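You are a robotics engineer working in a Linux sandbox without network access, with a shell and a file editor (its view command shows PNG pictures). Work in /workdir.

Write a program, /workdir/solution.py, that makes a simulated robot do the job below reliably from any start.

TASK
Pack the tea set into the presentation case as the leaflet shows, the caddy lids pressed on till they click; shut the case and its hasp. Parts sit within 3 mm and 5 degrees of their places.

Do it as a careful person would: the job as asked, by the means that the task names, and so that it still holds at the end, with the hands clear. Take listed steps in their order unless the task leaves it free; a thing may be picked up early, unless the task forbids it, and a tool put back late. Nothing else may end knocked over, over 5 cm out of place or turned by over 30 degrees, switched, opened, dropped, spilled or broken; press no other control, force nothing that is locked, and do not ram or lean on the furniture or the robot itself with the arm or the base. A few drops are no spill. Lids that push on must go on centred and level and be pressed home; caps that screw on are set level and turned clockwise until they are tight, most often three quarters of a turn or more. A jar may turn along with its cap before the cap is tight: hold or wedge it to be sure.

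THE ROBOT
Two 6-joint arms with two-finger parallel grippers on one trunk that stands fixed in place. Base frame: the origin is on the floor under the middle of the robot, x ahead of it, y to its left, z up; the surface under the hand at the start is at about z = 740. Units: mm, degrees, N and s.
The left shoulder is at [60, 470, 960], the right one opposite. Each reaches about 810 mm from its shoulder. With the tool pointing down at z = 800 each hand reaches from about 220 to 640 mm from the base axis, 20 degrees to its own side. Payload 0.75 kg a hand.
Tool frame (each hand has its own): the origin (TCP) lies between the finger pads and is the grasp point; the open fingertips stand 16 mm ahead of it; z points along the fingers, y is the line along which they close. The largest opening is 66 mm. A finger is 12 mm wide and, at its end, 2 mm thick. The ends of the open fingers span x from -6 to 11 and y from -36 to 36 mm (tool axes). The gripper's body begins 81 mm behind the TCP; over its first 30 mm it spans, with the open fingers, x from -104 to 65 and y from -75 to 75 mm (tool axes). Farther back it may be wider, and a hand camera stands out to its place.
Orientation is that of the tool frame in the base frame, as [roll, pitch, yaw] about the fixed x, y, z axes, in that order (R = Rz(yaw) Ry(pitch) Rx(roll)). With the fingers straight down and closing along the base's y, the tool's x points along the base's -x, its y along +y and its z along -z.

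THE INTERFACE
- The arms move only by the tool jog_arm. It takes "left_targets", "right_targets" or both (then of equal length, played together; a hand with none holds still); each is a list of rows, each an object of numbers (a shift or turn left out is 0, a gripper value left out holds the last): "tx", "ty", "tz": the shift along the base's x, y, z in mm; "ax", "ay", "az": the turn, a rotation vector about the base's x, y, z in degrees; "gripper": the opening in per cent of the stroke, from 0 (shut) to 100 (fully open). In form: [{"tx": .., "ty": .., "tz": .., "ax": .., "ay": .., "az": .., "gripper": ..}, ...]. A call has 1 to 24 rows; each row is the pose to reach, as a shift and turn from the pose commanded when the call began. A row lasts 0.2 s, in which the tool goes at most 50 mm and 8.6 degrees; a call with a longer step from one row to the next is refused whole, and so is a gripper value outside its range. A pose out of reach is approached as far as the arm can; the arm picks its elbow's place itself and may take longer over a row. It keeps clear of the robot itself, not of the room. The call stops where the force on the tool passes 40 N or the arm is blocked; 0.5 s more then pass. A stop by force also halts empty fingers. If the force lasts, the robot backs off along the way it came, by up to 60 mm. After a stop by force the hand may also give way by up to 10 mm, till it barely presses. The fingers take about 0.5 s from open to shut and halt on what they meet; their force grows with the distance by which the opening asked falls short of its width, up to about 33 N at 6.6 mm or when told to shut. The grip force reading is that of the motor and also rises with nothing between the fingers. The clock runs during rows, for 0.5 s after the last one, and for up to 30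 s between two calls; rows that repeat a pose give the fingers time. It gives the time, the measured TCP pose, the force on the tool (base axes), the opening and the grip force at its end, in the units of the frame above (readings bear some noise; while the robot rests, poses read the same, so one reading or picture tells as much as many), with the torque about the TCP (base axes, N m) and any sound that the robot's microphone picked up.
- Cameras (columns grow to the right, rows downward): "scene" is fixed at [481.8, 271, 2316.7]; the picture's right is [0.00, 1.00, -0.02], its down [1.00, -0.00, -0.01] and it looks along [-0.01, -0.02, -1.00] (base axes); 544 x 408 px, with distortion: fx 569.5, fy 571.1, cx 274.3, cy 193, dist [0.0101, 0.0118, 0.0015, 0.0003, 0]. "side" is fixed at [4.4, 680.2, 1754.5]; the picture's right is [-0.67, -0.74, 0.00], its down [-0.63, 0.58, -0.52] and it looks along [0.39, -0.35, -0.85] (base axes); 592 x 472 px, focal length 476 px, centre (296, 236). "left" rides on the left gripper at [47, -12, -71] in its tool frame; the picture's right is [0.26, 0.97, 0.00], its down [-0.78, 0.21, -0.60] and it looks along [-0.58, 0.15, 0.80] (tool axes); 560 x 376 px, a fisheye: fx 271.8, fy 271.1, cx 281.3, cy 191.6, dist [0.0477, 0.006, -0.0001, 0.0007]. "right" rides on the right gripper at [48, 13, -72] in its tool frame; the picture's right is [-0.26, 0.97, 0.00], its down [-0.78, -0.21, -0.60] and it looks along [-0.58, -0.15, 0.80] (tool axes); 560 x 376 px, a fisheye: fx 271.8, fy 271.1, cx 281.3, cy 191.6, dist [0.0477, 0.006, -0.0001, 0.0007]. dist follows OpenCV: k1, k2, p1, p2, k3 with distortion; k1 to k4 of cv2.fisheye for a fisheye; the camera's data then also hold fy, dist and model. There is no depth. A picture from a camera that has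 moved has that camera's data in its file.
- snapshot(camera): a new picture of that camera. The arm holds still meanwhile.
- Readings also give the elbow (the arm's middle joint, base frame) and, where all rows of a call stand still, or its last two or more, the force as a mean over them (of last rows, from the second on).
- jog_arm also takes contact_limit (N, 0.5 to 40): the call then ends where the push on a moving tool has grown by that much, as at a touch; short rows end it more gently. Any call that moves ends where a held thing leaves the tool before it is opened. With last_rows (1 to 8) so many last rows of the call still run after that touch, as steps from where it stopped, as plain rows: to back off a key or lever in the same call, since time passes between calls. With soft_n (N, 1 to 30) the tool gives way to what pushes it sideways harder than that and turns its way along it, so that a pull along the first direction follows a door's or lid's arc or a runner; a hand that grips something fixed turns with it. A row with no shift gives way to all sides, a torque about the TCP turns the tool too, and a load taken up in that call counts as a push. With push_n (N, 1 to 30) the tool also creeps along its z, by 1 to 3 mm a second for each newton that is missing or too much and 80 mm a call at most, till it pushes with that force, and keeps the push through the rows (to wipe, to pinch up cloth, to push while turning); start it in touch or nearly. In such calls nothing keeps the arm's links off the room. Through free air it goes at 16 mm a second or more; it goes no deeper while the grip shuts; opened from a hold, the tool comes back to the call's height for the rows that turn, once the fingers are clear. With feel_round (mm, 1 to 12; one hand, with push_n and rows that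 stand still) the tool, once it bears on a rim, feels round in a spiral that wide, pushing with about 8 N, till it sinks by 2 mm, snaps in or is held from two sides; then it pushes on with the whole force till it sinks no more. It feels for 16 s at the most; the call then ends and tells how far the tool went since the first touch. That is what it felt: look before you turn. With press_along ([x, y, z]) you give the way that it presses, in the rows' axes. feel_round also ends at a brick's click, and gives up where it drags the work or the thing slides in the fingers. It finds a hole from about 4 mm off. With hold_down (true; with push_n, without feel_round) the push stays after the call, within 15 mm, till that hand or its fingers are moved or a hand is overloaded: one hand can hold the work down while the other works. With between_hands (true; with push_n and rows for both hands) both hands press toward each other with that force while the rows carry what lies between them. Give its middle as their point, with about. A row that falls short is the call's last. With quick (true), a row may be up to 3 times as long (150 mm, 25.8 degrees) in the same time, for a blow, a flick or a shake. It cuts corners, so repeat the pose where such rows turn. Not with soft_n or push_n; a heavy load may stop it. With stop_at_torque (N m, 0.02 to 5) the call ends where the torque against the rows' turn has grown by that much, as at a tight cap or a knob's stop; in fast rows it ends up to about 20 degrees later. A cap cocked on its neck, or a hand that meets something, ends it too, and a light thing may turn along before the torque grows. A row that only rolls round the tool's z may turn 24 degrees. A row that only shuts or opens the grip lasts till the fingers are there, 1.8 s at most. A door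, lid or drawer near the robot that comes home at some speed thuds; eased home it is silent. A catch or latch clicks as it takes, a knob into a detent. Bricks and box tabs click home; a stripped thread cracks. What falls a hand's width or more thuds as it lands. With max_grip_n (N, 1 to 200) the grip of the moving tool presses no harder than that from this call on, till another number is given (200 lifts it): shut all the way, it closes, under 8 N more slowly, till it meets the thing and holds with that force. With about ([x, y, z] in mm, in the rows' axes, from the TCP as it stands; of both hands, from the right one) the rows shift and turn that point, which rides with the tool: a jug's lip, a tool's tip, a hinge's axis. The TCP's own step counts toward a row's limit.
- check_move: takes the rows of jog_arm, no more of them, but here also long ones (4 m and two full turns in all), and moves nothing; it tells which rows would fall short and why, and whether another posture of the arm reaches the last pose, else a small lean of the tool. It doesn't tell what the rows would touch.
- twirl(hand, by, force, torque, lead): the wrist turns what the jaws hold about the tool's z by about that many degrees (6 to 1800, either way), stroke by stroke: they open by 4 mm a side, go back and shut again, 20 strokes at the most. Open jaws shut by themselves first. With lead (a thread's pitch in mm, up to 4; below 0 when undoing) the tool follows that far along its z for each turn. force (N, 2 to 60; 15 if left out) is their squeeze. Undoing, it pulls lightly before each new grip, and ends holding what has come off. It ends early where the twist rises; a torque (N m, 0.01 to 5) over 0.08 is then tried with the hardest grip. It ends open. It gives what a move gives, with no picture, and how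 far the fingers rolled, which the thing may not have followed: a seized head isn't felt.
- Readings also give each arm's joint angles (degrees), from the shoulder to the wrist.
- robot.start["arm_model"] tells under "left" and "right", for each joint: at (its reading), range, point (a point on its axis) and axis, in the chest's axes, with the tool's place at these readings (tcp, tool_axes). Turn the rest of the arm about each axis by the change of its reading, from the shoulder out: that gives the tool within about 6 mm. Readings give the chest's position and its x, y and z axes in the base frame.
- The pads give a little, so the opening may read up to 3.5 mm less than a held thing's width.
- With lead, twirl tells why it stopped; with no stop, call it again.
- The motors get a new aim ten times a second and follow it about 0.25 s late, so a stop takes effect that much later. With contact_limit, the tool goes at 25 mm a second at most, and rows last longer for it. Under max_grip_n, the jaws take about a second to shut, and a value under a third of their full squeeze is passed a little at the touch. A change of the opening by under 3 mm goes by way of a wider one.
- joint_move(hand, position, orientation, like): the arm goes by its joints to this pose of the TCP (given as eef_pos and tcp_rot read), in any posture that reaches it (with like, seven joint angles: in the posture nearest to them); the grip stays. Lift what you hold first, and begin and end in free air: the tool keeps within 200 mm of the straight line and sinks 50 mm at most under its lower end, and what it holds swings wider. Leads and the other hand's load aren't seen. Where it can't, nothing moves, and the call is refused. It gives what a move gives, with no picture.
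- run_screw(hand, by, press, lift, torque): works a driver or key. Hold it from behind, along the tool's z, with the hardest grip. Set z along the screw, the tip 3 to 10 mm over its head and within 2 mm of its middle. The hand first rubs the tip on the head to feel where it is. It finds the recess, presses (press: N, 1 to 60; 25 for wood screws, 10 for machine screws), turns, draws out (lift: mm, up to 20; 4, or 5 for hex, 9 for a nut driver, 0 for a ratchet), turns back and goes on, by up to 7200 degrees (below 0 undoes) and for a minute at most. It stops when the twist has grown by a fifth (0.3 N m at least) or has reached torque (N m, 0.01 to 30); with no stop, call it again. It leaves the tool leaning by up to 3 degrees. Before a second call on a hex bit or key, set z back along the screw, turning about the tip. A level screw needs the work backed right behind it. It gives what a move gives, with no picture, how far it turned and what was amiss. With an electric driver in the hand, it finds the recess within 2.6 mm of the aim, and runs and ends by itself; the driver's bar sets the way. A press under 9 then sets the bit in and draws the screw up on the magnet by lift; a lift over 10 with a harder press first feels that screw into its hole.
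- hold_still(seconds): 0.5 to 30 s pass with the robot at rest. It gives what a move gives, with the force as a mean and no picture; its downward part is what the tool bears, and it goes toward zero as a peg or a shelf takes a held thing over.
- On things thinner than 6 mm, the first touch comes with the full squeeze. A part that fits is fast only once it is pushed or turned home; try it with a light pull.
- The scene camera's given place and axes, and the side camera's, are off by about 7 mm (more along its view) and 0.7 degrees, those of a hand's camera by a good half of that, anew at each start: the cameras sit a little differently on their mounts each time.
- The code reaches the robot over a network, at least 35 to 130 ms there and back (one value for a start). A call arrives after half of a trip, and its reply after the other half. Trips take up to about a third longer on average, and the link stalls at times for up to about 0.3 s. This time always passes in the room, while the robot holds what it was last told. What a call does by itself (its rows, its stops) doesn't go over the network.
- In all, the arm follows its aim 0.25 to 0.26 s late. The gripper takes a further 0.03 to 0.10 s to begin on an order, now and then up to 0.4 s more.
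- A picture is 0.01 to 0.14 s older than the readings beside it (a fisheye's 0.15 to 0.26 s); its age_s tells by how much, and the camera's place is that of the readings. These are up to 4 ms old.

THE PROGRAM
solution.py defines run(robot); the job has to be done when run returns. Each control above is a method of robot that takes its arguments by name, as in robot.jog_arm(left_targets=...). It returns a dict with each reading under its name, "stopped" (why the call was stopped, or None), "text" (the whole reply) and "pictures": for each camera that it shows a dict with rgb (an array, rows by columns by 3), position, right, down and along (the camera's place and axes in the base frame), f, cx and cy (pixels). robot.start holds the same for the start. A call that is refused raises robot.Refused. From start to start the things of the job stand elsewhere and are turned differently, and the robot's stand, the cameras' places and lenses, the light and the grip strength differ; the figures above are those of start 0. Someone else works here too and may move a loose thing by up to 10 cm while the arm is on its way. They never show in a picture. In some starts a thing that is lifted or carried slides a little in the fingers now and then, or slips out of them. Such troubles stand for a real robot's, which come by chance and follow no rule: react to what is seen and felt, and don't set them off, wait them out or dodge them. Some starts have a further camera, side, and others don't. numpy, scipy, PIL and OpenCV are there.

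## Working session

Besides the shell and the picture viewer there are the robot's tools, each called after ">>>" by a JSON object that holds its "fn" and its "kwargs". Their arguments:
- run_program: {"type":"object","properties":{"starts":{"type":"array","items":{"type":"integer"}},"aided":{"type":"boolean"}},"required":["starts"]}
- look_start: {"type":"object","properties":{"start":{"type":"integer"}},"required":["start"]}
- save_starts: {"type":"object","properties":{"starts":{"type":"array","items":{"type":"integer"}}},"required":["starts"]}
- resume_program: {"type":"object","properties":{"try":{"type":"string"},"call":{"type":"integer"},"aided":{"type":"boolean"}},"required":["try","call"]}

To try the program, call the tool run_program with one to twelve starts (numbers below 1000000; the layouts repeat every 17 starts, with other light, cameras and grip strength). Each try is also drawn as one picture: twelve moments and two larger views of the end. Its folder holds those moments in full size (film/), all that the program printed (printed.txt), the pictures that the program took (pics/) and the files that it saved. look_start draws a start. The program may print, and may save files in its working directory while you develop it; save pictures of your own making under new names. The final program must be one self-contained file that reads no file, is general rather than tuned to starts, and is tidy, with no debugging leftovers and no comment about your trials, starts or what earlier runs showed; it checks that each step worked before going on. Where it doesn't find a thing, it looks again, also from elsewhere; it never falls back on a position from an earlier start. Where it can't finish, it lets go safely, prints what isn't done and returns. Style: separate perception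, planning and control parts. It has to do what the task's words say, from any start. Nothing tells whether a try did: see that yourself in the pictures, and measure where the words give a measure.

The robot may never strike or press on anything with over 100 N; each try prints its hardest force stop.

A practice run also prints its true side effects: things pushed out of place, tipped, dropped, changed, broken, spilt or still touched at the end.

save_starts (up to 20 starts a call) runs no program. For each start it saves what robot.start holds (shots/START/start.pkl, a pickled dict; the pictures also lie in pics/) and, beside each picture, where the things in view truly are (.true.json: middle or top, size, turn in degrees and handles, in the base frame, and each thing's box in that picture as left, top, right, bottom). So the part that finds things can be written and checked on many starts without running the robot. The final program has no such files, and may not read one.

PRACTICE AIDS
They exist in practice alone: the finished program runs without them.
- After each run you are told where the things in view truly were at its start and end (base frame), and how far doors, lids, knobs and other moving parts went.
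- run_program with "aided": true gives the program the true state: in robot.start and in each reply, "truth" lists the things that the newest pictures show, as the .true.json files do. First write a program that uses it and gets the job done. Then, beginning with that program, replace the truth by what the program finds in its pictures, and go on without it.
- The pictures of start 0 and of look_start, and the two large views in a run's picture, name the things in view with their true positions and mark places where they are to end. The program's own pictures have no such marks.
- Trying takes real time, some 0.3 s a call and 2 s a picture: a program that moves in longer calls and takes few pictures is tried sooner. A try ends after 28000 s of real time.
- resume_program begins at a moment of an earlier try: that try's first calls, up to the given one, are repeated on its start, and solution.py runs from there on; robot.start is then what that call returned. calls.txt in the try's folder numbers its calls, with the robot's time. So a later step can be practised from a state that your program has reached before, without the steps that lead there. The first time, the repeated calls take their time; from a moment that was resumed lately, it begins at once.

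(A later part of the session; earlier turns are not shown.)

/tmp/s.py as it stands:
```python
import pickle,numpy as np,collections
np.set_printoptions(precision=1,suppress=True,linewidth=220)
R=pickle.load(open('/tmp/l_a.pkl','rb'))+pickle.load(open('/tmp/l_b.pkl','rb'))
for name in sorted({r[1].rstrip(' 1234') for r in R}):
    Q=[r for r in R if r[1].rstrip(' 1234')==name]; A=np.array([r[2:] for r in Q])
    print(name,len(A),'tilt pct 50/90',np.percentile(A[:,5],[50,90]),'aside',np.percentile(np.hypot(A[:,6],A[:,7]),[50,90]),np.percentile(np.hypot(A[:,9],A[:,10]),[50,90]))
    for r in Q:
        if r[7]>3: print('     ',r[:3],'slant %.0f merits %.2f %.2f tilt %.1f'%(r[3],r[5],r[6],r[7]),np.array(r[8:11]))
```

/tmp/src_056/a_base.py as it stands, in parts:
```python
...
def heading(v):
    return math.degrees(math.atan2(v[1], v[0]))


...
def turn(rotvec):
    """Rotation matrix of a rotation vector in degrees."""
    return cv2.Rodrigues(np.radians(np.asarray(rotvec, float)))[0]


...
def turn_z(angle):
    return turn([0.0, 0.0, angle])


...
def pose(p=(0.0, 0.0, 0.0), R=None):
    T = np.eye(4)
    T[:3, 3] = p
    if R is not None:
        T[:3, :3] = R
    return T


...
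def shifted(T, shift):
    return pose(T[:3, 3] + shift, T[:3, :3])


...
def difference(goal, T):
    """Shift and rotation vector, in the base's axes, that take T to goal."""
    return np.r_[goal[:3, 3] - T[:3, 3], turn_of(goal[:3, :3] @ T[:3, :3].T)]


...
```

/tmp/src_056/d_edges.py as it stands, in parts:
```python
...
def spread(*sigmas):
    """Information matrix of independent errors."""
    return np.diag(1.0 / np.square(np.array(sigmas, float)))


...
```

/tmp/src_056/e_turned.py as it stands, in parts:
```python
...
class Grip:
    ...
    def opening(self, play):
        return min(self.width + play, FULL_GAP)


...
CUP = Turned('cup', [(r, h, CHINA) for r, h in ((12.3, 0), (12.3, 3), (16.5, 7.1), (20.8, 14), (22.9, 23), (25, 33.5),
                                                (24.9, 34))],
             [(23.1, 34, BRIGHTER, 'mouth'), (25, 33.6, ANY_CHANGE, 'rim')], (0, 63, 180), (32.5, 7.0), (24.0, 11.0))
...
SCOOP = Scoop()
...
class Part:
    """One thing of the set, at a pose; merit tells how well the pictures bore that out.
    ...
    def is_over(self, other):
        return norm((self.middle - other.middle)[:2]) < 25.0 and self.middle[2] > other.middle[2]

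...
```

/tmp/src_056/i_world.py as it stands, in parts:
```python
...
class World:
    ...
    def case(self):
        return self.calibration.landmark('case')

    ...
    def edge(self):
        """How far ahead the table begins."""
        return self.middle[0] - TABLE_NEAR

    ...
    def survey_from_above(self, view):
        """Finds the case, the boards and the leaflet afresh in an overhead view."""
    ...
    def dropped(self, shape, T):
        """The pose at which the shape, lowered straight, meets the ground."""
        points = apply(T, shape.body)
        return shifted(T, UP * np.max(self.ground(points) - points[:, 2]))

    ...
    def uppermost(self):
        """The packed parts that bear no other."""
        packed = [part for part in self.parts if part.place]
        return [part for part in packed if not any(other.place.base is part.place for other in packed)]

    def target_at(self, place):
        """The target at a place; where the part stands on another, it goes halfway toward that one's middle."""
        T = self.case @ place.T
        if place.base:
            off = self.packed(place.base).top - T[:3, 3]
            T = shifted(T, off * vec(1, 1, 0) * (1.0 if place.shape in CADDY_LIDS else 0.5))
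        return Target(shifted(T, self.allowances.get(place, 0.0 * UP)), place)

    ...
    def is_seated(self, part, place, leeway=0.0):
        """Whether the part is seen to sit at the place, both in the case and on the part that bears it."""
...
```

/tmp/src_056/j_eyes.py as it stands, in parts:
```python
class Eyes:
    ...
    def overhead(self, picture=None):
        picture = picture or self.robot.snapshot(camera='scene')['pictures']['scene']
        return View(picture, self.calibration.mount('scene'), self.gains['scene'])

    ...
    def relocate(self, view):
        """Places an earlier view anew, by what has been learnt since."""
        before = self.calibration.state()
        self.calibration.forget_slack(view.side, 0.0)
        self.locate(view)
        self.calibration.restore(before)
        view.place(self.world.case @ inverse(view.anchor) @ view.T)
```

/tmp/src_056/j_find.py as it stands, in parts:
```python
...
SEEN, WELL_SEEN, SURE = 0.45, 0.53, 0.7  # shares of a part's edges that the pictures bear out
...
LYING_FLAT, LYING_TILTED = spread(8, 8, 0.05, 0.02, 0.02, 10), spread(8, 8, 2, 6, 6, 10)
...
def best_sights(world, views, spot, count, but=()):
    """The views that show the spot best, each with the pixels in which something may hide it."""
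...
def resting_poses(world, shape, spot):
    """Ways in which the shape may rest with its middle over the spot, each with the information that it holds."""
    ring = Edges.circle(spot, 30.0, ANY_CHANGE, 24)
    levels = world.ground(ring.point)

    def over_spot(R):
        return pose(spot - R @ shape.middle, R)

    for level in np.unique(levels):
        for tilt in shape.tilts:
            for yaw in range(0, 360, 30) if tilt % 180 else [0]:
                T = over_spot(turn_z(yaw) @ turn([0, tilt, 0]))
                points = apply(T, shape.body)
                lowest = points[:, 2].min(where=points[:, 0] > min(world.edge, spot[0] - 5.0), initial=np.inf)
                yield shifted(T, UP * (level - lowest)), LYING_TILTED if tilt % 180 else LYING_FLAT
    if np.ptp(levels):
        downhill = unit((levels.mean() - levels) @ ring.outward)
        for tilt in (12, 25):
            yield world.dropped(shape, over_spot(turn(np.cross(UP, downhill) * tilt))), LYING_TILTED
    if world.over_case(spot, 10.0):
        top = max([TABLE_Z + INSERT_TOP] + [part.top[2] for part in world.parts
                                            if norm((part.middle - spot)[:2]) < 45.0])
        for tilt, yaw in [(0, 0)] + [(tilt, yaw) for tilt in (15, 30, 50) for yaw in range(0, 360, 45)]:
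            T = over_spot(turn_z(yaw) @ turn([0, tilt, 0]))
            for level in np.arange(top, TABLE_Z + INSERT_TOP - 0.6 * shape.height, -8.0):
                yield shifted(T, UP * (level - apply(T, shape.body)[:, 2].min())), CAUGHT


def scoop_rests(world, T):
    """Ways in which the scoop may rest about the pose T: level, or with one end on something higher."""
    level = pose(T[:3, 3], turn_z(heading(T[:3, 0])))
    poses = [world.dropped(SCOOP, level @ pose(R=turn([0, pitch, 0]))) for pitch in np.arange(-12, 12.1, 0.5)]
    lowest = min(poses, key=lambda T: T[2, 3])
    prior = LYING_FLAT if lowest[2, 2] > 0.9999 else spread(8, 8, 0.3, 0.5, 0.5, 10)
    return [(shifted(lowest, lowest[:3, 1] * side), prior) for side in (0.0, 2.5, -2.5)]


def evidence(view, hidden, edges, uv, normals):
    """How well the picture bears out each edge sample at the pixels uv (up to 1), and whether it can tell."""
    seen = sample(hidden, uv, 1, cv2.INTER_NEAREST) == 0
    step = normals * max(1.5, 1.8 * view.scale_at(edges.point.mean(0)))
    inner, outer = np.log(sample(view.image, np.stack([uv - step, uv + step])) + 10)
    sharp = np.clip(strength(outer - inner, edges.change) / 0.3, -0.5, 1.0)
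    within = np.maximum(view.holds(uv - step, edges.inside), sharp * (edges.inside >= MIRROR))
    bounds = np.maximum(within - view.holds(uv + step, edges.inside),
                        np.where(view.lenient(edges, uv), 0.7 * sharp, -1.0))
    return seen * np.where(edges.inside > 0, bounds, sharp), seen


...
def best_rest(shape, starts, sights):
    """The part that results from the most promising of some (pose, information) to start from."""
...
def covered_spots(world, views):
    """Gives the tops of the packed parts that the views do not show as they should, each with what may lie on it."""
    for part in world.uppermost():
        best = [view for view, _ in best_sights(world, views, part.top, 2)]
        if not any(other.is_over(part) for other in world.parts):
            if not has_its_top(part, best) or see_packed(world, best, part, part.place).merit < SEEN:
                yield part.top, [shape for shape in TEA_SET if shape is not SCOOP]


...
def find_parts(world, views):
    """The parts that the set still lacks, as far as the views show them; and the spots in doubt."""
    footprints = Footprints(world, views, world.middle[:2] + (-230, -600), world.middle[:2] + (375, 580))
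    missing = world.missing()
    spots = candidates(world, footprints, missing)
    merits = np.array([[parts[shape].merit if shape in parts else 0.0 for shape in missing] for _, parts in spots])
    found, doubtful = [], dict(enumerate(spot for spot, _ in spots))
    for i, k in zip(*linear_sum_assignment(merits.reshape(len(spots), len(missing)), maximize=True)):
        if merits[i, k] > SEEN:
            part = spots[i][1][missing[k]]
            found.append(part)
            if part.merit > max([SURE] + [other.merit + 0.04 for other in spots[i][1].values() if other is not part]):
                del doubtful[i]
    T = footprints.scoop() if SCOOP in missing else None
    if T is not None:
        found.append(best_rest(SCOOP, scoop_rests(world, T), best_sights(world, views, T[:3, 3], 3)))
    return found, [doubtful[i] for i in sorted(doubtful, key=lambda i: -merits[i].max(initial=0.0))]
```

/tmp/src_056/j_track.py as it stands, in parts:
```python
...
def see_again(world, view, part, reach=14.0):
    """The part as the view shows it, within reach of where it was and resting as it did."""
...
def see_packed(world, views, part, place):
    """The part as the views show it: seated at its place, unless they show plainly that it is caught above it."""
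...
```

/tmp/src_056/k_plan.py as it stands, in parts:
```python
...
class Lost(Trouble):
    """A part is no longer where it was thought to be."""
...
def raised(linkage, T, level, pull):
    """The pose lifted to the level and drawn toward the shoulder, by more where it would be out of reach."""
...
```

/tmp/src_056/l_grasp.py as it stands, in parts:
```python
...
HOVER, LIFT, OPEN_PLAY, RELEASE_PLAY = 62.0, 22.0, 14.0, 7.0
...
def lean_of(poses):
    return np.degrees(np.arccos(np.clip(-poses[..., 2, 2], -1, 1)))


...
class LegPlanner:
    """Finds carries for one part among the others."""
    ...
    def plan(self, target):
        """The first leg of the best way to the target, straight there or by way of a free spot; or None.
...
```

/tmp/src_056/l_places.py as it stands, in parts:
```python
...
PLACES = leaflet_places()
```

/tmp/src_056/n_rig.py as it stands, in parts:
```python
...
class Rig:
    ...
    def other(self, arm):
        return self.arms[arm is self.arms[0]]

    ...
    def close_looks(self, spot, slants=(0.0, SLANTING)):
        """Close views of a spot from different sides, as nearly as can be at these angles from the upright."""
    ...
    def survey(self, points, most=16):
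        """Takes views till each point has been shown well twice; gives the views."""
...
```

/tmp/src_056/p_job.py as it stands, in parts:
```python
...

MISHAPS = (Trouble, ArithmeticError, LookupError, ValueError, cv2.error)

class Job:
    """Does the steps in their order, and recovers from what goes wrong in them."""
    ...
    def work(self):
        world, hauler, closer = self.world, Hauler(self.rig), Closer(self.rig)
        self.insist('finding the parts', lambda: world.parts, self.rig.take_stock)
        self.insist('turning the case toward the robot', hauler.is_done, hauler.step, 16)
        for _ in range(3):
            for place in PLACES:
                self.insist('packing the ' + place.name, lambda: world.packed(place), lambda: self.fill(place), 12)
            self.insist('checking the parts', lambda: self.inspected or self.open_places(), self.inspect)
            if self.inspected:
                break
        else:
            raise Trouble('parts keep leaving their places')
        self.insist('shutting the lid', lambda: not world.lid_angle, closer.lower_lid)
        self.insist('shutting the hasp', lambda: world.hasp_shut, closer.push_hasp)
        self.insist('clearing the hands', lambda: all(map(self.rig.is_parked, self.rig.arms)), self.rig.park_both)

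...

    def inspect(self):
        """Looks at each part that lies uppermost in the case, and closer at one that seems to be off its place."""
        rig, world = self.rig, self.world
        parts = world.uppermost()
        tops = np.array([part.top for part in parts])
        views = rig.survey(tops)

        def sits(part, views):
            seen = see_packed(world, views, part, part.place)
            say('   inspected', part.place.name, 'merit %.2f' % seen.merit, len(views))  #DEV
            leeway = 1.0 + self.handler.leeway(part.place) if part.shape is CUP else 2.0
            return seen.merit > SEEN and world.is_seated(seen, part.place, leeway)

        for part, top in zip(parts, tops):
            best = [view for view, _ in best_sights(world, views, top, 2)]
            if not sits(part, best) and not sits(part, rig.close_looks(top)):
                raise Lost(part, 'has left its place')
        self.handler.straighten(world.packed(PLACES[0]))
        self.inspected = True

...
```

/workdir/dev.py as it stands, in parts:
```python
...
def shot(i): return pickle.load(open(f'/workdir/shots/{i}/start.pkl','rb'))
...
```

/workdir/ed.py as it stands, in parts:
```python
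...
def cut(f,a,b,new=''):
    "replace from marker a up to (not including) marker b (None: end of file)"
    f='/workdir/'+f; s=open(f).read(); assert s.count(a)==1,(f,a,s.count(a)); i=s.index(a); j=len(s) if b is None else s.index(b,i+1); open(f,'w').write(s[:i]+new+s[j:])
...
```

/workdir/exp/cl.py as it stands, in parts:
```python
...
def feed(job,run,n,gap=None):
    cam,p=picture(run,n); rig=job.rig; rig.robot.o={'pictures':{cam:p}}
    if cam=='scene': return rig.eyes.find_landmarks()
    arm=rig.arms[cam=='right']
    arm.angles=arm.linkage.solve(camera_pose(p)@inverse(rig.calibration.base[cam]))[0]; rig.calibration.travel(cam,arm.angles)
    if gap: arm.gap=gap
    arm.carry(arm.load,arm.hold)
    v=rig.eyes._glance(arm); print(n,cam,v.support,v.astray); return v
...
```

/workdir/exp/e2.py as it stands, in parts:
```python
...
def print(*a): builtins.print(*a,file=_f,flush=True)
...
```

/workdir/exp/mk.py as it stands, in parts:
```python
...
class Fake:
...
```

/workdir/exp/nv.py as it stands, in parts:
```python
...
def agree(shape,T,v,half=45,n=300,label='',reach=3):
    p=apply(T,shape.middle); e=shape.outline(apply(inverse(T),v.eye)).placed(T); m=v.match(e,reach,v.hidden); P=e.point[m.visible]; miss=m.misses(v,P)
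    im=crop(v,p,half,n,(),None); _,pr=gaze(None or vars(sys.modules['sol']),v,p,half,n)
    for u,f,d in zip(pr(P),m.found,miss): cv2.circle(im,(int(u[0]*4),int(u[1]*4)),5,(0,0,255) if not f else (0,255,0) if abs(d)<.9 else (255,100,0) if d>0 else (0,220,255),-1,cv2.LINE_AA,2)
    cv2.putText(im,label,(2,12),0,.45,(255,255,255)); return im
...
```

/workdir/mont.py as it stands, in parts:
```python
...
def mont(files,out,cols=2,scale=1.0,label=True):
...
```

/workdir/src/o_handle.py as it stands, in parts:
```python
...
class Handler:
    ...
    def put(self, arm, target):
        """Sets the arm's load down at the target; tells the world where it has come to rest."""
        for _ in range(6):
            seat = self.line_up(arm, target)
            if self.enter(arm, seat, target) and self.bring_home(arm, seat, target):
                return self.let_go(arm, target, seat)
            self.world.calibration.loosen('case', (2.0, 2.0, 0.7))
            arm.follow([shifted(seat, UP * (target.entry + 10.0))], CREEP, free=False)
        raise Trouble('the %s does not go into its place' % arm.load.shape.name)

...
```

View /workdir/v/a.png

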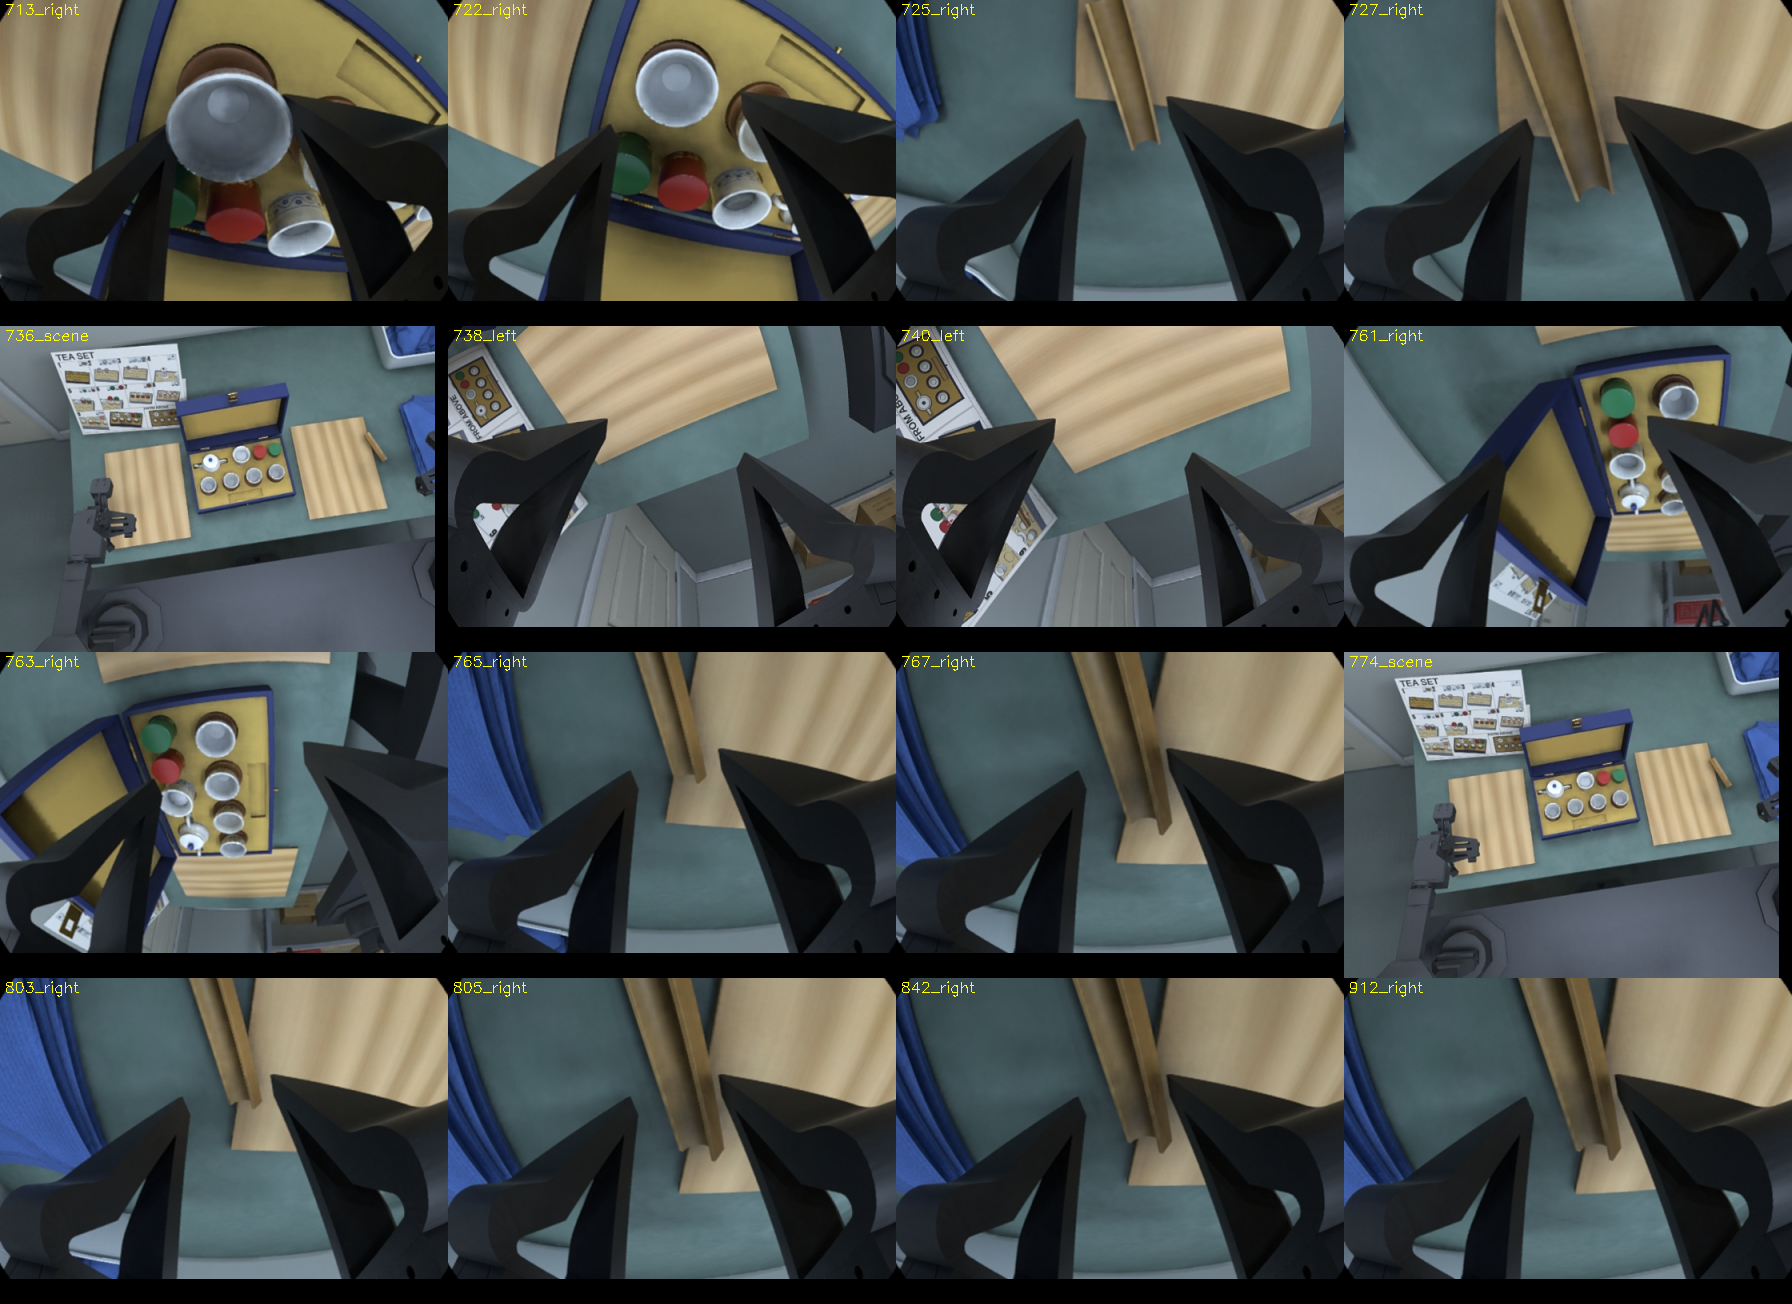

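View /workdir/v/b.png

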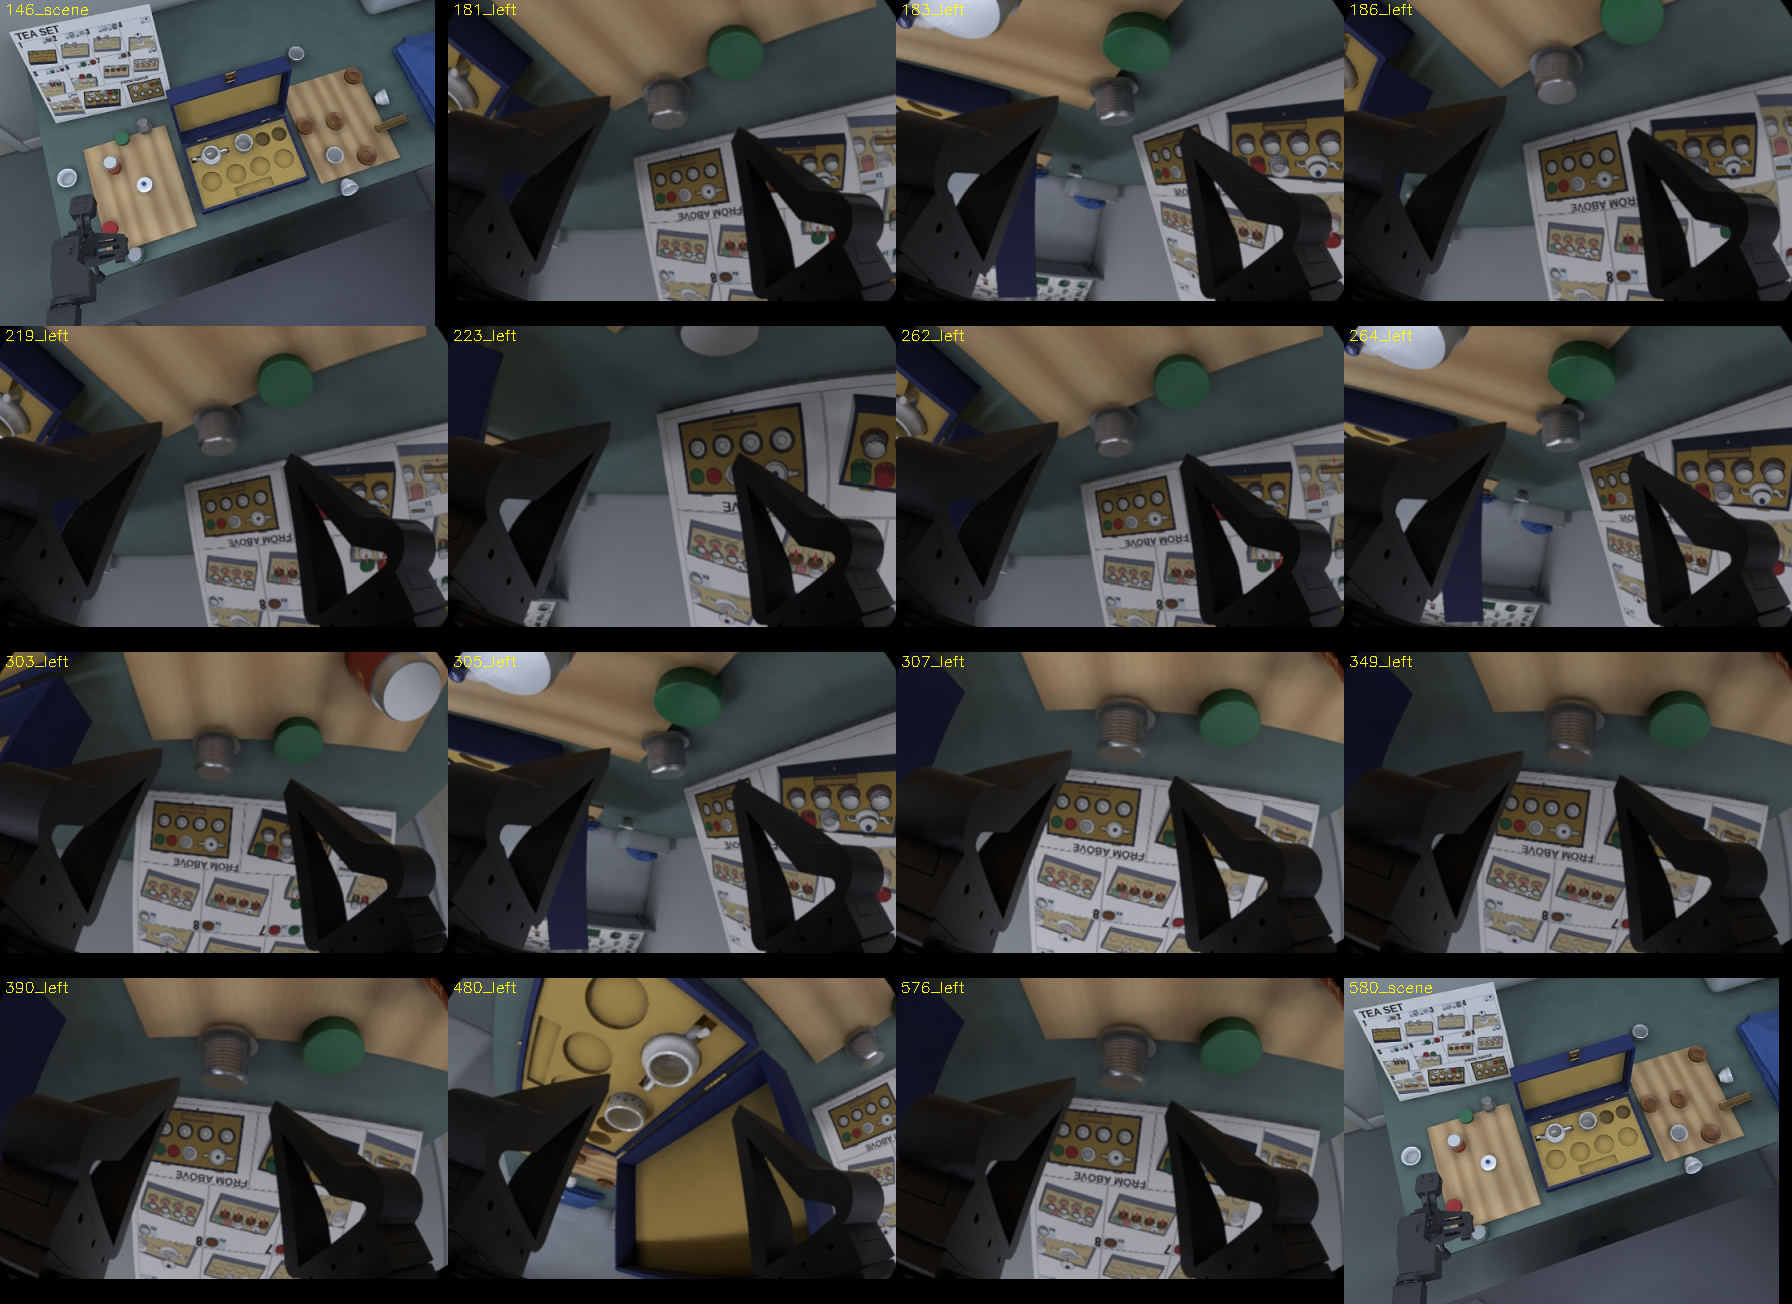

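>>> {"fn": "save_starts", "kwargs": {"starts": [145,146,147,149,150,151,152,153,154,155,156]}}

```text
shots/145: start.pkl, pics/000_scene.true.json, pics/000_right.true.json, pics/000_left.true.json, pics/000_side.true.json
shots/146: start.pkl, pics/000_scene.true.json, pics/000_right.true.json, pics/000_left.true.json, pics/000_side.true.json
shots/147: start.pkl, pics/000_scene.true.json, pics/000_right.true.json, pics/000_left.true.json, pics/000_side.true.json
shots/149: start.pkl, pics/000_scene.true.json, pics/000_right.true.json, pics/000_left.true.json, pics/000_side.true.json
shots/150: start.pkl, pics/000_scene.true.json, pics/000_right.true.json, pics/000_left.true.json, pics/000_side.true.json
shots/151: start.pkl, pics/000_scene.true.json, pics/000_right.true.json, pics/000_left.true.json, pics/000_side.true.json
shots/152: start.pkl, pics/000_scene.true.json, pics/000_right.true.json, pics/000_left.true.json, pics/000_side.true.json
shots/153: start.pkl, pics/000_scene.true.json, pics/000_right.true.json, pics/000_left.true.json, pics/000_side.true.json
shots/154: start.pkl, pics/000_scene.true.json, pics/000_right.true.json, pics/000_left.true.json, pics/000_side.true.json
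shots/155: start.pkl, pics/000_scene.true.json, pics/000_right.true.json, pics/000_left.true.json, pics/000_side.true.json
shots/156: start.pkl, pics/000_scene.true.json, pics/000_right.true.json, pics/000_left.true.json, pics/000_side.true.json
```

```bash
cd /workdir && sed -n 1,14p src/j_find.py; sed -n 10,76p src/l_grasp.py; sed -n 92,285p src/l_grasp.py
```

```text
# ======================================================================
# Perception: finding the parts in several views
# ======================================================================

SHAPES_OF_MATERIAL = [((BROWN,), 0.5, (SAUCER,)), ((RED, RUST), 0.01, (RED_CADDY, RED_LID)),
                      ((GREEN, OLIVE), 0.01, (GREEN_CADDY, GREEN_LID)),
                      ((GREY, DARK), 0.5, (CUP, TEAPOT, PITCHER, INFUSER, SIEVE, POT_LID))]
SEEN, WELL_SEEN, SURE = 0.45, 0.53, 0.7  # shares of a part's edges that the pictures bear out
SLIDING = spread(2, 2, 0.02, 0.01, 0.01, 0.01)
LYING_FLAT, LYING_TILTED = spread(8, 8, 0.05, 0.02, 0.02, 10), spread(8, 8, 2, 6, 6, 10)
CAUGHT = spread(8, 8, 8, 10, 10, 10)



def ring_grasps(part, leans, distance):
    """The tool's poses in the part's frame, by lean and by azimuth; the fingers close across the part's axis.

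    A part at such a distance from the shoulder that the arm hardly reaches it is taken nearer to the fingertips.
    """
    depth = max(part.grip.depth, min(part.grip.depth + distance - 736.0, 12.0))
    pad = pose(-vec(PAD_X, 0.0, depth))
    return np.array([[pose([x, 0.0, part.grip.height], tool_axes(azimuth, lean)) @ pad
                      for x, azimuth in part.shape.holds] for lean in leans])


def lean_of(poses):
    return np.degrees(np.arccos(np.clip(-poses[..., 2, 2], -1, 1)))


def backed_off(poses, distance):
    """The poses drawn back along their axes; those that lean much are righted on the way, to keep the wrist bent."""
    righting = np.maximum(lean_of(poses) - 42.0, 0.0)[..., None] * min(distance / HOVER, 1.0)
    turns = small_poses(np.concatenate([0 * poses[..., :3, 2], unit(np.cross(UP, poses[..., :3, 2])) * righting], -1))
    righted = turns @ poses
    righted[..., :3, 3] = poses[..., :3, 3] - distance * righted[..., :3, 2]
    return righted


def facing(shape, T, linkage):
    """The same pose, but a round part is turned about its axis to face the way it leans, or away from the shoulder."""
    if not shape.round:
        return T
    way = -UP if 0.98 > abs(T[2, 2]) else bearing(linkage.azimuth(T[:3, 3]))
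    return T @ pose(R=turn_z(heading(way @ T[:3, :3])))


def pose_risks(arm, poses, gap, ground, others, dip, lift=0.0):
    """How risky each pose is for taking or leaving a part, coming along the tool's axis; inf where it will not do.

    The fingers may reach so far (dip) into the ground; with the part, the tool also gets so far (lift) above the pose.
    """
    linkage, shape, poses = arm.linkage, poses.shape[:-2], poses.reshape(-1, 4, 4)
    angles, spare = linkage.solve(poses)
    lean = lean_of(poses)
    keep = np.flatnonzero((spare > 1.0) & (lean < 63.0))
    elbows = angles[:, 2].copy()
    for nearby in (pose(lift * UP) @ poses[keep], backed_off(poses[keep], HOVER)):
        elbows[keep] = np.minimum(elbows[keep], linkage.solve(nearby)[0][:, 2])
    keep = keep[elbows[keep] > linkage.bend + 7.0]
    balls = hand_balls(gap)
    tips = balls[:, 2] > 10.0
    depth, room = np.zeros(len(poses)), np.full(len(poses), FAR)
    depth[keep] = np.minimum(arm_room(linkage, poses[keep], balls[tips], ground), 0.0)
    keep = keep[depth[keep] > -dip]
    for distance, solids, where in ((dip, ground, ~tips), (0.0, others, slice(None)), (18.0, others, slice(None)),
                                    (40.0, others, slice(None)), (HOVER, ground + others, slice(None))):
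        if len(keep):
            clear = arm_room(linkage, backed_off(poses[keep], distance), balls[where], solids)
            room[keep] = np.minimum(room[keep], clear + 8.0 * (solids is ground))
            keep = keep[clear > (0.0 if solids is ground else 1.5)]
    merits = (np.minimum(room, 12.0) + 1.5 * depth - 0.12 * lean - 0.002 * lean ** 2 + 0.25 * np.minimum(spare, 22.0)
              - 0.8 * np.maximum(5.0 - spare, 0.0) - 0.3 * np.maximum(32.0 - elbows, 0.0)
              - 0.012 * np.abs(angles[:, 5]))
    for T in arm.shunned:
        merits -= 10.0 * are_alike(poses, T)
    risks = np.full(len(poses), np.inf)
    risks[keep] = np.exp(-merits[keep] / 6.0)
    return risks.reshape(shape)


class Leg:
    """One carry: the arm, its grasp, and where the part is set down."""

    def __init__(self, risk, arm, grasp, target):
        self.risk, self.arm, self.grasp, self.target = risk, arm, grasp, target


def safest(legs):
    return min((leg for leg in legs if leg), key=lambda leg: leg.risk, default=None)


class LegPlanner:
    """Finds carries for one part among the others."""

    def __init__(self, rig, part, but=(), case=None):
        """The parts in but are left out, and the case may be taken to stand at another pose."""
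        world = rig.world
        self.rig, self.world, self.part, self.shape = rig, world, part, part.shape
        self.ground = world.grounds(case)
        self.obstacles = world.furniture() + world.case_solids(case)[1:] + world.part_solids([part, *but])
        self.others = {arm: self.obstacles + [rig.parked_hand(rig.other(arm))] for arm in rig.arms}
        self.leans = np.arange(-100, 101, 10) if is_lying(part.T) else np.r_[-55:-44:5, -40:41:10, 45:56:5]
        self.grasps = ring_grasps(part, self.leans + 180 * (part.tilt > UPSIDE_DOWN),
                                  self.nearest_linkage(part.T).distance(part.middle))
        self.known = {}

    def can_take(self):
        return any(self.pick_risks(arm, self.part.T).min() < RISKY for arm in self.rig.arms)

    def pick_risks(self, arm, T):
        key = arm, T.tobytes()
            poses = facing(self.shape, T, arm.linkage) @ self.grasps
            gap = self.part.grip.opening(OPEN_PLAY)
            self.known[key] = pose_risks(arm, poses, gap, self.ground, self.others[arm], 1.0, LIFT)

    def place_risks(self, arm, target, grasps, dip=5.0):
        """Risks and poses of the tool, for each of the target's turns and each grasp."""
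        poses = target.poses(self.shape, arm.linkage)[:, None] @ grasps
        others = [solid for solid in self.others[arm] if solid.distance(apply(solid.to_own, target.T[:3, 3])) > 1.0]
        gap = self.part.grip.opening(RELEASE_PLAY)
        return pose_risks(arm, poses, gap, self.ground, others, dip, target.entry + LIFT), poses

    def arrival_risks(self, arm, target):
        """For each grasp, the risk of the best way to set the part down."""
        key = arm, target
            alike = self.shape.round and target.T[2, 2] > 0.999
            grasps = self.grasps[:, :1] if alike else self.grasps
            risks = self.place_risks(arm, target, grasps.reshape(-1, 4, 4))[0].min(0).reshape(grasps.shape[:2])
            self.known[key] = risks * (2.0 if target.place else 1.0)

    def leg(self, T, target):
        """The best single carry from the pose T to the target, or None."""
        legs, leaning = [], 0.002 * np.abs(self.leans)[:, None] * (T[2, 2] > 0.8)
        for arm in self.rig.arms:
            if max(arm.linkage.distance(T[:3, 3]), arm.linkage.distance(target.T[:3, 3])) < 775.0:
                risks = self.pick_risks(arm, T)
                if np.isfinite(risks).any():
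                    risks = risks + self.arrival_risks(arm, target) + leaning
                if np.isfinite(risks).any():
                    spun = inverse(T) @ facing(self.shape, T, arm.linkage)
                    grasp = spun @ self.grasps[np.unravel_index(risks.argmin(), risks.shape)]
                    rest = target if target.place else Target(target.T @ inverse(spun))
                    legs.append(Leg(risks.min() + 0.04 * self.rig.is_parked(arm), arm, grasp, rest))
        return safest(legs)

    def free_spots(self, cost, count, keep_out=None):
        """Level spots with room around them, back from the table's edge, the cheapest first and some way apart."""
        world, radius = self.world, min(self.shape.span, 28.0)
        grid = np.meshgrid(np.arange(-176, 260, 8.0), np.arange(-520, 520, 12.0), [0.0])
        points = world.middle + np.stack(grid, -1).reshape(-1, 3)
        points[:, 2] = world.ground(points)
        ring = Edges.circle(np.zeros(3), radius + 4.0, ANY_CHANGE, 8).point
        around = points[:, None] + ring
        level = np.all(world.ground(around) == points[:, 2:], 1) & world.in_work_area(around).all(1)
        points = points[level & ~world.over_case(points)]
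        column = points[:, None] + UP * vec(6, 20, 40, 70)[:, None]
        room = room_of(column, radius, self.obstacles + world.case_solids())
        toward_edge = np.maximum(world.edge + 110.0 - points[:, 0], 0.0)
        costs = cost(points) - 2.0 * np.minimum(room, 30.0) + 0.025 * toward_edge ** 2
        costs[room < 8.0] = np.inf
        if keep_out is not None:
            costs[keep_out(points, self.shape.span)] = np.inf
        spots = []
        while len(spots) < count and np.isfinite(costs.min()):
            spots.append(points[costs.argmin()])
            costs[np.linalg.norm(points - spots[-1], axis=1) < 55.0] = np.inf
        return spots

    def rests(self, spot, tilt, azimuth):
        """Targets on the ground at the spot, with the part tilted by so much, in the turns that differ."""
        turns = [0.0] if self.shape.round and tilt < 45 else np.arange(0, 180 if self.shape is SCOOP else 360, 45.0)
        solids = self.obstacles + ([] if self.world.over_case(spot) else self.world.case_solids())
        for yaw in turns:
            T = pose(spot, turn_z(azimuth + yaw) @ turn([0.0, tilt, 0.0]))
            if tilt > 45:
                T = shifted(T, (spot - apply(T, self.shape.middle)) * vec(1, 1, 0))
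            T = self.world.dropped(self.shape, T)
            points = apply(T, np.vstack(self.shape.hulls))
            low = points[points[:, 2] < spot[2] + 12.0]
            if (np.all(self.world.ground(low) == spot[2]) and self.world.in_work_area(low - vec(8, 0, 0)).all()
                    and room_of(points[None], 0.0, solids)[0] > 5.0):
                yield Target(T)

    def by_way_of(self, relay, target):
        """The first of two legs, with the risk of both."""
        second = self.leg(relay.T, target)
        first = second and self.leg(self.part.T, relay)
        return first and Leg(first.risk + second.risk + 0.25, first.arm, first.grasp, first.target)

    def nearest_linkage(self, T):
        return min((arm.linkage for arm in self.rig.arms), key=lambda linkage: linkage.distance(T[:3, 3]))

    def plan(self, target):
        """The first leg of the best way to the target, straight there or by way of a free spot; or None.

        A part that has to change hands may also be set down on the case's insert.
        """
        if self.part.tilt > UPSIDE_DOWN:
            return self.fetch()
        best = self.leg(self.part.T, target)
        ends = [self.nearest_linkage(T).shoulder for T in (self.part.T, target.T)]

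        def stretch(points):
            return np.max([np.abs(np.linalg.norm((points - end)[:, :2], axis=1) - 400.0) for end in ends], 0)

        if not best or best.risk > 0.9:
            spots = self.free_spots(stretch, 6)
            if self.shape.round and ends[0] is not ends[1]:
                spots[2:2] = apply(self.world.case, INSERT_FLATS)
            for number, spot in enumerate(spots):
                best = safest([best] + [self.by_way_of(relay, target) for relay in self.rests(spot, 0.0, 0.0)])
                if best and best.risk < 1.0 + number:
                    break
        return best or self.fetch()

    def way_down(self, arm):
        """A free spot on which the arm can set down the part as it holds it, as nearly upright as can be."""
        here, grasp, linkage = self.part.T[:3, 3], inverse(arm.hold)[None], arm.linkage
        rests = []
        for spot in self.free_spots(lambda points: np.linalg.norm(points - here, axis=1), 8):
            rests += [rest for tilt in (0.0, 18.0) for rest in self.rests(spot, tilt, linkage.azimuth(spot))]
            for lean in (-30.0, 0.0, 25.0, 50.0):
                R = tool_axes(linkage.azimuth(spot), lean) @ arm.hold[:3, :3]
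                rests.append(Target(self.world.dropped(self.shape, pose(spot - R @ self.shape.middle, R))))
        for rest in sorted(rests, key=lambda rest: -round(rest.T[2, 2], 3)):
            if self.place_risks(arm, rest, grasp)[0].min() < 3.0:
                return rest
        raise Trouble('no spot is found to set down the %s' % self.shape.name)

    def fetch(self, keep_out=None):
        """A leg that takes the part to where its arm works best, upright or else lying handily; or None."""
        T, linkage = self.part.T, self.nearest_linkage(self.part.T)

        def cost(points):
            reach = np.linalg.norm((points - linkage.shoulder)[:, :2], axis=1)
            return np.abs(reach - 420.0) + 0.2 * np.linalg.norm(points - T[:3, 3], axis=1)

        spots = self.free_spots(cost, 5, keep_out)
        inverted, tilts = self.part.tilt > UPSIDE_DOWN, [0.0]
        if self.part.tilt > 35:
            tilts = [100.0, 85.0] if inverted else [0.0, 18.0] + [tilt for tilt in self.shape.tilts if tilt % 180]
        for tilt in tilts:
            best = None
            for spot in spots:
                righted = Target(self.world.dropped(self.shape, pose(spot, turn([0.0, 18.0, 0.0]))))
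                legs = [self.by_way_of(rest, righted) if tilt > 45 and not inverted else self.leg(T, rest)
                        for rest in self.rests(spot, tilt, linkage.azimuth(spot))]
                best = safest([best] + legs)
                if best and best.risk < 0.5:
                    break
            if best:
                return best
        return None


def plan_leg(rig, parts, target):
    """One of the parts with its next leg toward the target; or a neighbour that hinders it, with a leg aside."""
    plans = []
    for part in sorted(parts, key=lambda part: norm(part.middle - target.T[:3, 3])):
        leg = LegPlanner(rig, part).plan(target)
        if leg and leg.risk < RISKY:
            return part, leg
        plans += [(part, leg)] if leg else []
    for part in parts:
        if not LegPlanner(rig, part).can_take():
            near = [other for other in rig.world.parts
                    if not other.place and 0.0 < norm(other.middle - part.middle) < 160.0]
            near.sort(key=lambda other: norm(other.middle - part.middle))
            for but in [[other] for other in near] + [near[:count] for count in range(2, len(near) + 1)]:
                leg = LegPlanner(rig, part, but).can_take() and LegPlanner(rig, but[0]).fetch(
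```

```bash
cd /workdir && cat > /tmp/e.py <<'E'
import ed
def sub(f,a,b): ed.sub('src/%s.py'%f,a,b)
sub('j_find','''        for tilt in (12, 25):
''','''        for tilt in (12, 25) + (192, 205) * (180 in shape.tilts):
''')
ed.cut('src/j_find.py','def scoop_rests','def evidence','''def scoop_rests(world, T, roll):
    """Ways in which the scoop, rolled by so much, may rest about the pose T: level, or with one end raised."""
    def rest(pitch):
        R = turn_z(heading(T[:3, 0])) @ turn([0, pitch, 0]) @ turn([roll, 0, 0])
        return world.dropped(SCOOP, pose(T[:3, 3] - R @ SCOOP.middle, R))

    lowest = min(map(rest, np.arange(-12, 12.1, 0.5)), key=lambda T: T[2, 3])
    prior = LYING_TILTED if roll else LYING_FLAT if lowest[2, 2] > 0.9999 else spread(8, 8, 0.3, 0.5, 0.5, 10)
    return [(shifted(lowest, lowest[:3, 1] * side), prior) for side in (0.0, 2.5, -2.5)]


def identify_scoop(world, sights, T):
    """The scoop near the pose T: upright, unless the views show plainly that it has rolled, as off a board's edge."""
    fits = [best_rest(SCOOP, scoop_rests(world, T, roll), sights) for roll in (0, -15, 15, -30, 30, -45, 45)]
    say('   scoop', [(round(fit.merit, 2), round(fit.tilt)) for fit in fits])  #DEV
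    return max(fits, key=lambda fit: fit.merit + 0.1 * (fit is fits[0]))


''')
sub('j_find','found.append(best_rest(SCOOP, scoop_rests(world, T), best_sights(world, views, T[:3, 3], 3)))','found.append(identify_scoop(world, best_sights(world, views, T[:3, 3], 3), T))')
sub('j_find','''        if not any(other.is_over(part) for other in world.parts):
''','''        if part.shape is not SCOOP and not any(other.is_over(part) for other in world.parts):
''')
sub('p_job','''MISHAPS = (Trouble, ArithmeticError, LookupError, ValueError, cv2.error)''','''MISHAPS = (Trouble, ArithmeticError, AttributeError, LookupError, TypeError, ValueError, cv2.error)''')
ed.cut('src/p_job.py','    def inspect(self):','        self.handler.straighten','''    def inspect(self):
        """Looks at each part that lies uppermost in the case, and closer at one that seems to be off its place."""
        rig, world = self.rig, self.world
        views = rig.survey(np.array([part.top for part in world.uppermost()]))
        for part in world.uppermost():
            place = part.place
            leeway = 1.0 + self.handler.leeway(place) if part.shape is CUP else 2.0
            seen = see_packed(world, [view for view, _ in best_sights(world, views, part.top, 2)], part, place)
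            if seen.merit < SEEN or not world.is_seated(seen, place, leeway):
                seen = see_packed(world, rig.close_looks(part.top), part, place)
            if seen.merit < SEEN:
                raise Lost(part, 'has left its place')
            if not world.is_seated(seen, place, leeway):
                print('The %s has shifted and is set anew.' % place.name)
                part.T, part.place, part.refused = seen.T, None, True
                self.handler.refusals[place] += 2
                return
''')
sub('p_job','''        for _ in range(3):
            for place in PLACES:''','''        for _ in range(6):
            for place in PLACES:''')
E
PYTHONPATH=/workdir python3 /tmp/e.py && cat > exp/t10.py <<'E'
from cl import *
from nv import agree
import io,contextlib
sol.say=print
def setup(run,scene,upto,k):
    s=int(run.split('start')[1]); job=Job(Fake(shot(s))); rig=job.rig; W=job.world
    ns=sorted(int(os.path.basename(f).split('_')[0]) for f in glob.glob(f'/workdir/runs/{run}/pics/*.png')); out=[]
    with contextlib.redirect_stdout(io.StringIO()):
        W.survey_from_above(rig.eyes.overhead(rig.robot.start['pictures']['scene']))
        for n in [n for n in ns if n>0][:20]+[n for n in ns if scene<=n<=upto]:
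            v=feed(job,run,n,66)
            if n==scene: W.parts=[Part(p.shape,W.case@p.T) for p in PLACES[:k]]; [setattr(q,'place',p) for q,p in zip(W.parts,PLACES)]
            if n>scene: v.n=n; out.append(v)
        for v in out: rig.eyes.relocate(v)
    return job,out
if __name__=='__main__':
    run,scene,upto,k,name=sys.argv[1],*map(int,sys.argv[2:5]),sys.argv[5]
    job,views=setup(run,scene,upto,k); W=job.world
    found,doubt=find_parts(W,views); W.parts+=found; print([(p.shape.name,round(p.merit,2),round(p.tilt)) for p in found],len(doubt))
    p=[p for p in found if p.shape.name==name][0]; print(p.middle)
    ims=[agree(p.shape,p.T,v,p.shape.span+15,300,str(v.n)) for v,_ in best_sights(W,views,p.middle,3)]
    leg=LegPlanner(job.rig,p).plan(W.target_at([pl for pl in PLACES if pl.shape is p.shape][0])); print('leg',leg and (leg.risk,leg.arm.side,lean_of(p.T@leg.grasp),bool(leg.target.place)))
    for n in map(int,sys.argv[7:]):
        v=feed(job,run,n,p.grip.opening(OPEN_PLAY)); s=see_again(W,v,p); print(n,s.merit,s.tilt,difference(s.T,p.T)); p.T=s.T; ims.append(agree(p.shape,p.T,v,p.shape.span+15,300,str(n)))
    mont(ims,'v/%s.png'%sys.argv[6],5,1)
E
./py exp/t10.py 058_start156 269 305 2 infuser b 307 > /tmp/b.txt 2>&1 & ./py exp/t10.py 058_start147 736 763 17 scoop a 765 767;  ./py exp/t10.py 058_start147 774 801 17 scoop c 803 805; wait; cat /tmp/b.txt; ./py mont.py v/a.png 1 1 v/a.png v/c.png v/b.png
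```

```text
   scoop [(np.float64(0.56), 6), (np.float64(0.52), 12), (np.float64(0.59), 11), (np.float64(0.51), 26), (np.float64(0.66), 39), (np.float64(0.36), 47), (np.float64(0.64), 41)]
[('scoop', np.float64(0.66), 39)] 0
[ 503.8 -402.4  756. ]
leg (np.float64(0.8573376995273753), 'right', np.float64(38.61432269128003), False)
765 right {'right board': (np.float64(16.59681612237191), np.int64(17))} []
765 0.7019144277924548 39.61832192843871 [ 0.3 -0.3 -0.1  0.9  0.5  0.1]
767 right {'right board': (np.float64(13.962672597143323), np.int64(15))} []
767 0.7448605300247253 40.053142681502614 [ 1.4 -0.  -0.7  0.4  0.   0.2]
   scoop [(np.float64(0.47), 6), (np.float64(0.45), 17), (np.float64(0.53), 8), (np.float64(0.45), 21), (np.float64(0.57), 38), (np.float64(0.34), 46), (np.float64(0.45), 47)]
[('scoop', np.float64(0.57), 38)] 0
[ 506.3 -409.   754.2]
leg (np.float64(0.8588987042410632), 'right', np.float64(37.73025829099124), False)
803 right {'right board': (np.float64(14.467437545582683), np.int64(15))} []
803 0.676034069121377 38.7915414129252 [-0.8  3.7 -0.2  1.   0.6  0.3]
805 right {'right board': (np.float64(13.90537564170373), np.int64(14))} []
805 0.7651200976627133 39.25752575775581 [ 1.7  0.2 -0.4  0.3  0.7  0. ]
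   scoop [(np.float64(0.48), 5), (np.float64(0.44), 6), (np.float64(0.28), 27), (np.float64(0.26), 30), (np.float64(0.25), 35), (np.float64(0.5), 57), (np.float64(0.27), 52)]
[('saucer', np.float64(0.83), 0), ('saucer', np.float64(0.73), 0), ('saucer', np.float64(0.82), 0), ('sieve', np.float64(0.74), 0), ('cup', np.float64(0.61), 64), ('red lid', np.float64(0.82), 0), ('teapot lid', np.float64(0.88), 0), ('green lid', np.float64(0.8), 0), ('cup', np.float64(0.75), 0), ('infuser', np.float64(0.67), 165), ('green caddy', np.float64(0.71), 8), ('red caddy', np.float64(0.84), 0), ('cup', np.float64(0.72), 73), ('cup', np.float64(0.63), 0), ('scoop', np.float64(0.48), 5)] 7
[690.  278.5 763.2]
leg (np.float64(0.3408849904476574), 'left', np.float64(30.72927287280129), False)
307 left {'left board': (np.float64(21.88192611706445), np.int64(22))} []
307 0.7042571557607032 164.53603245498468 [-1.   0.3  0.8  0.1  0.5  0. ]
```

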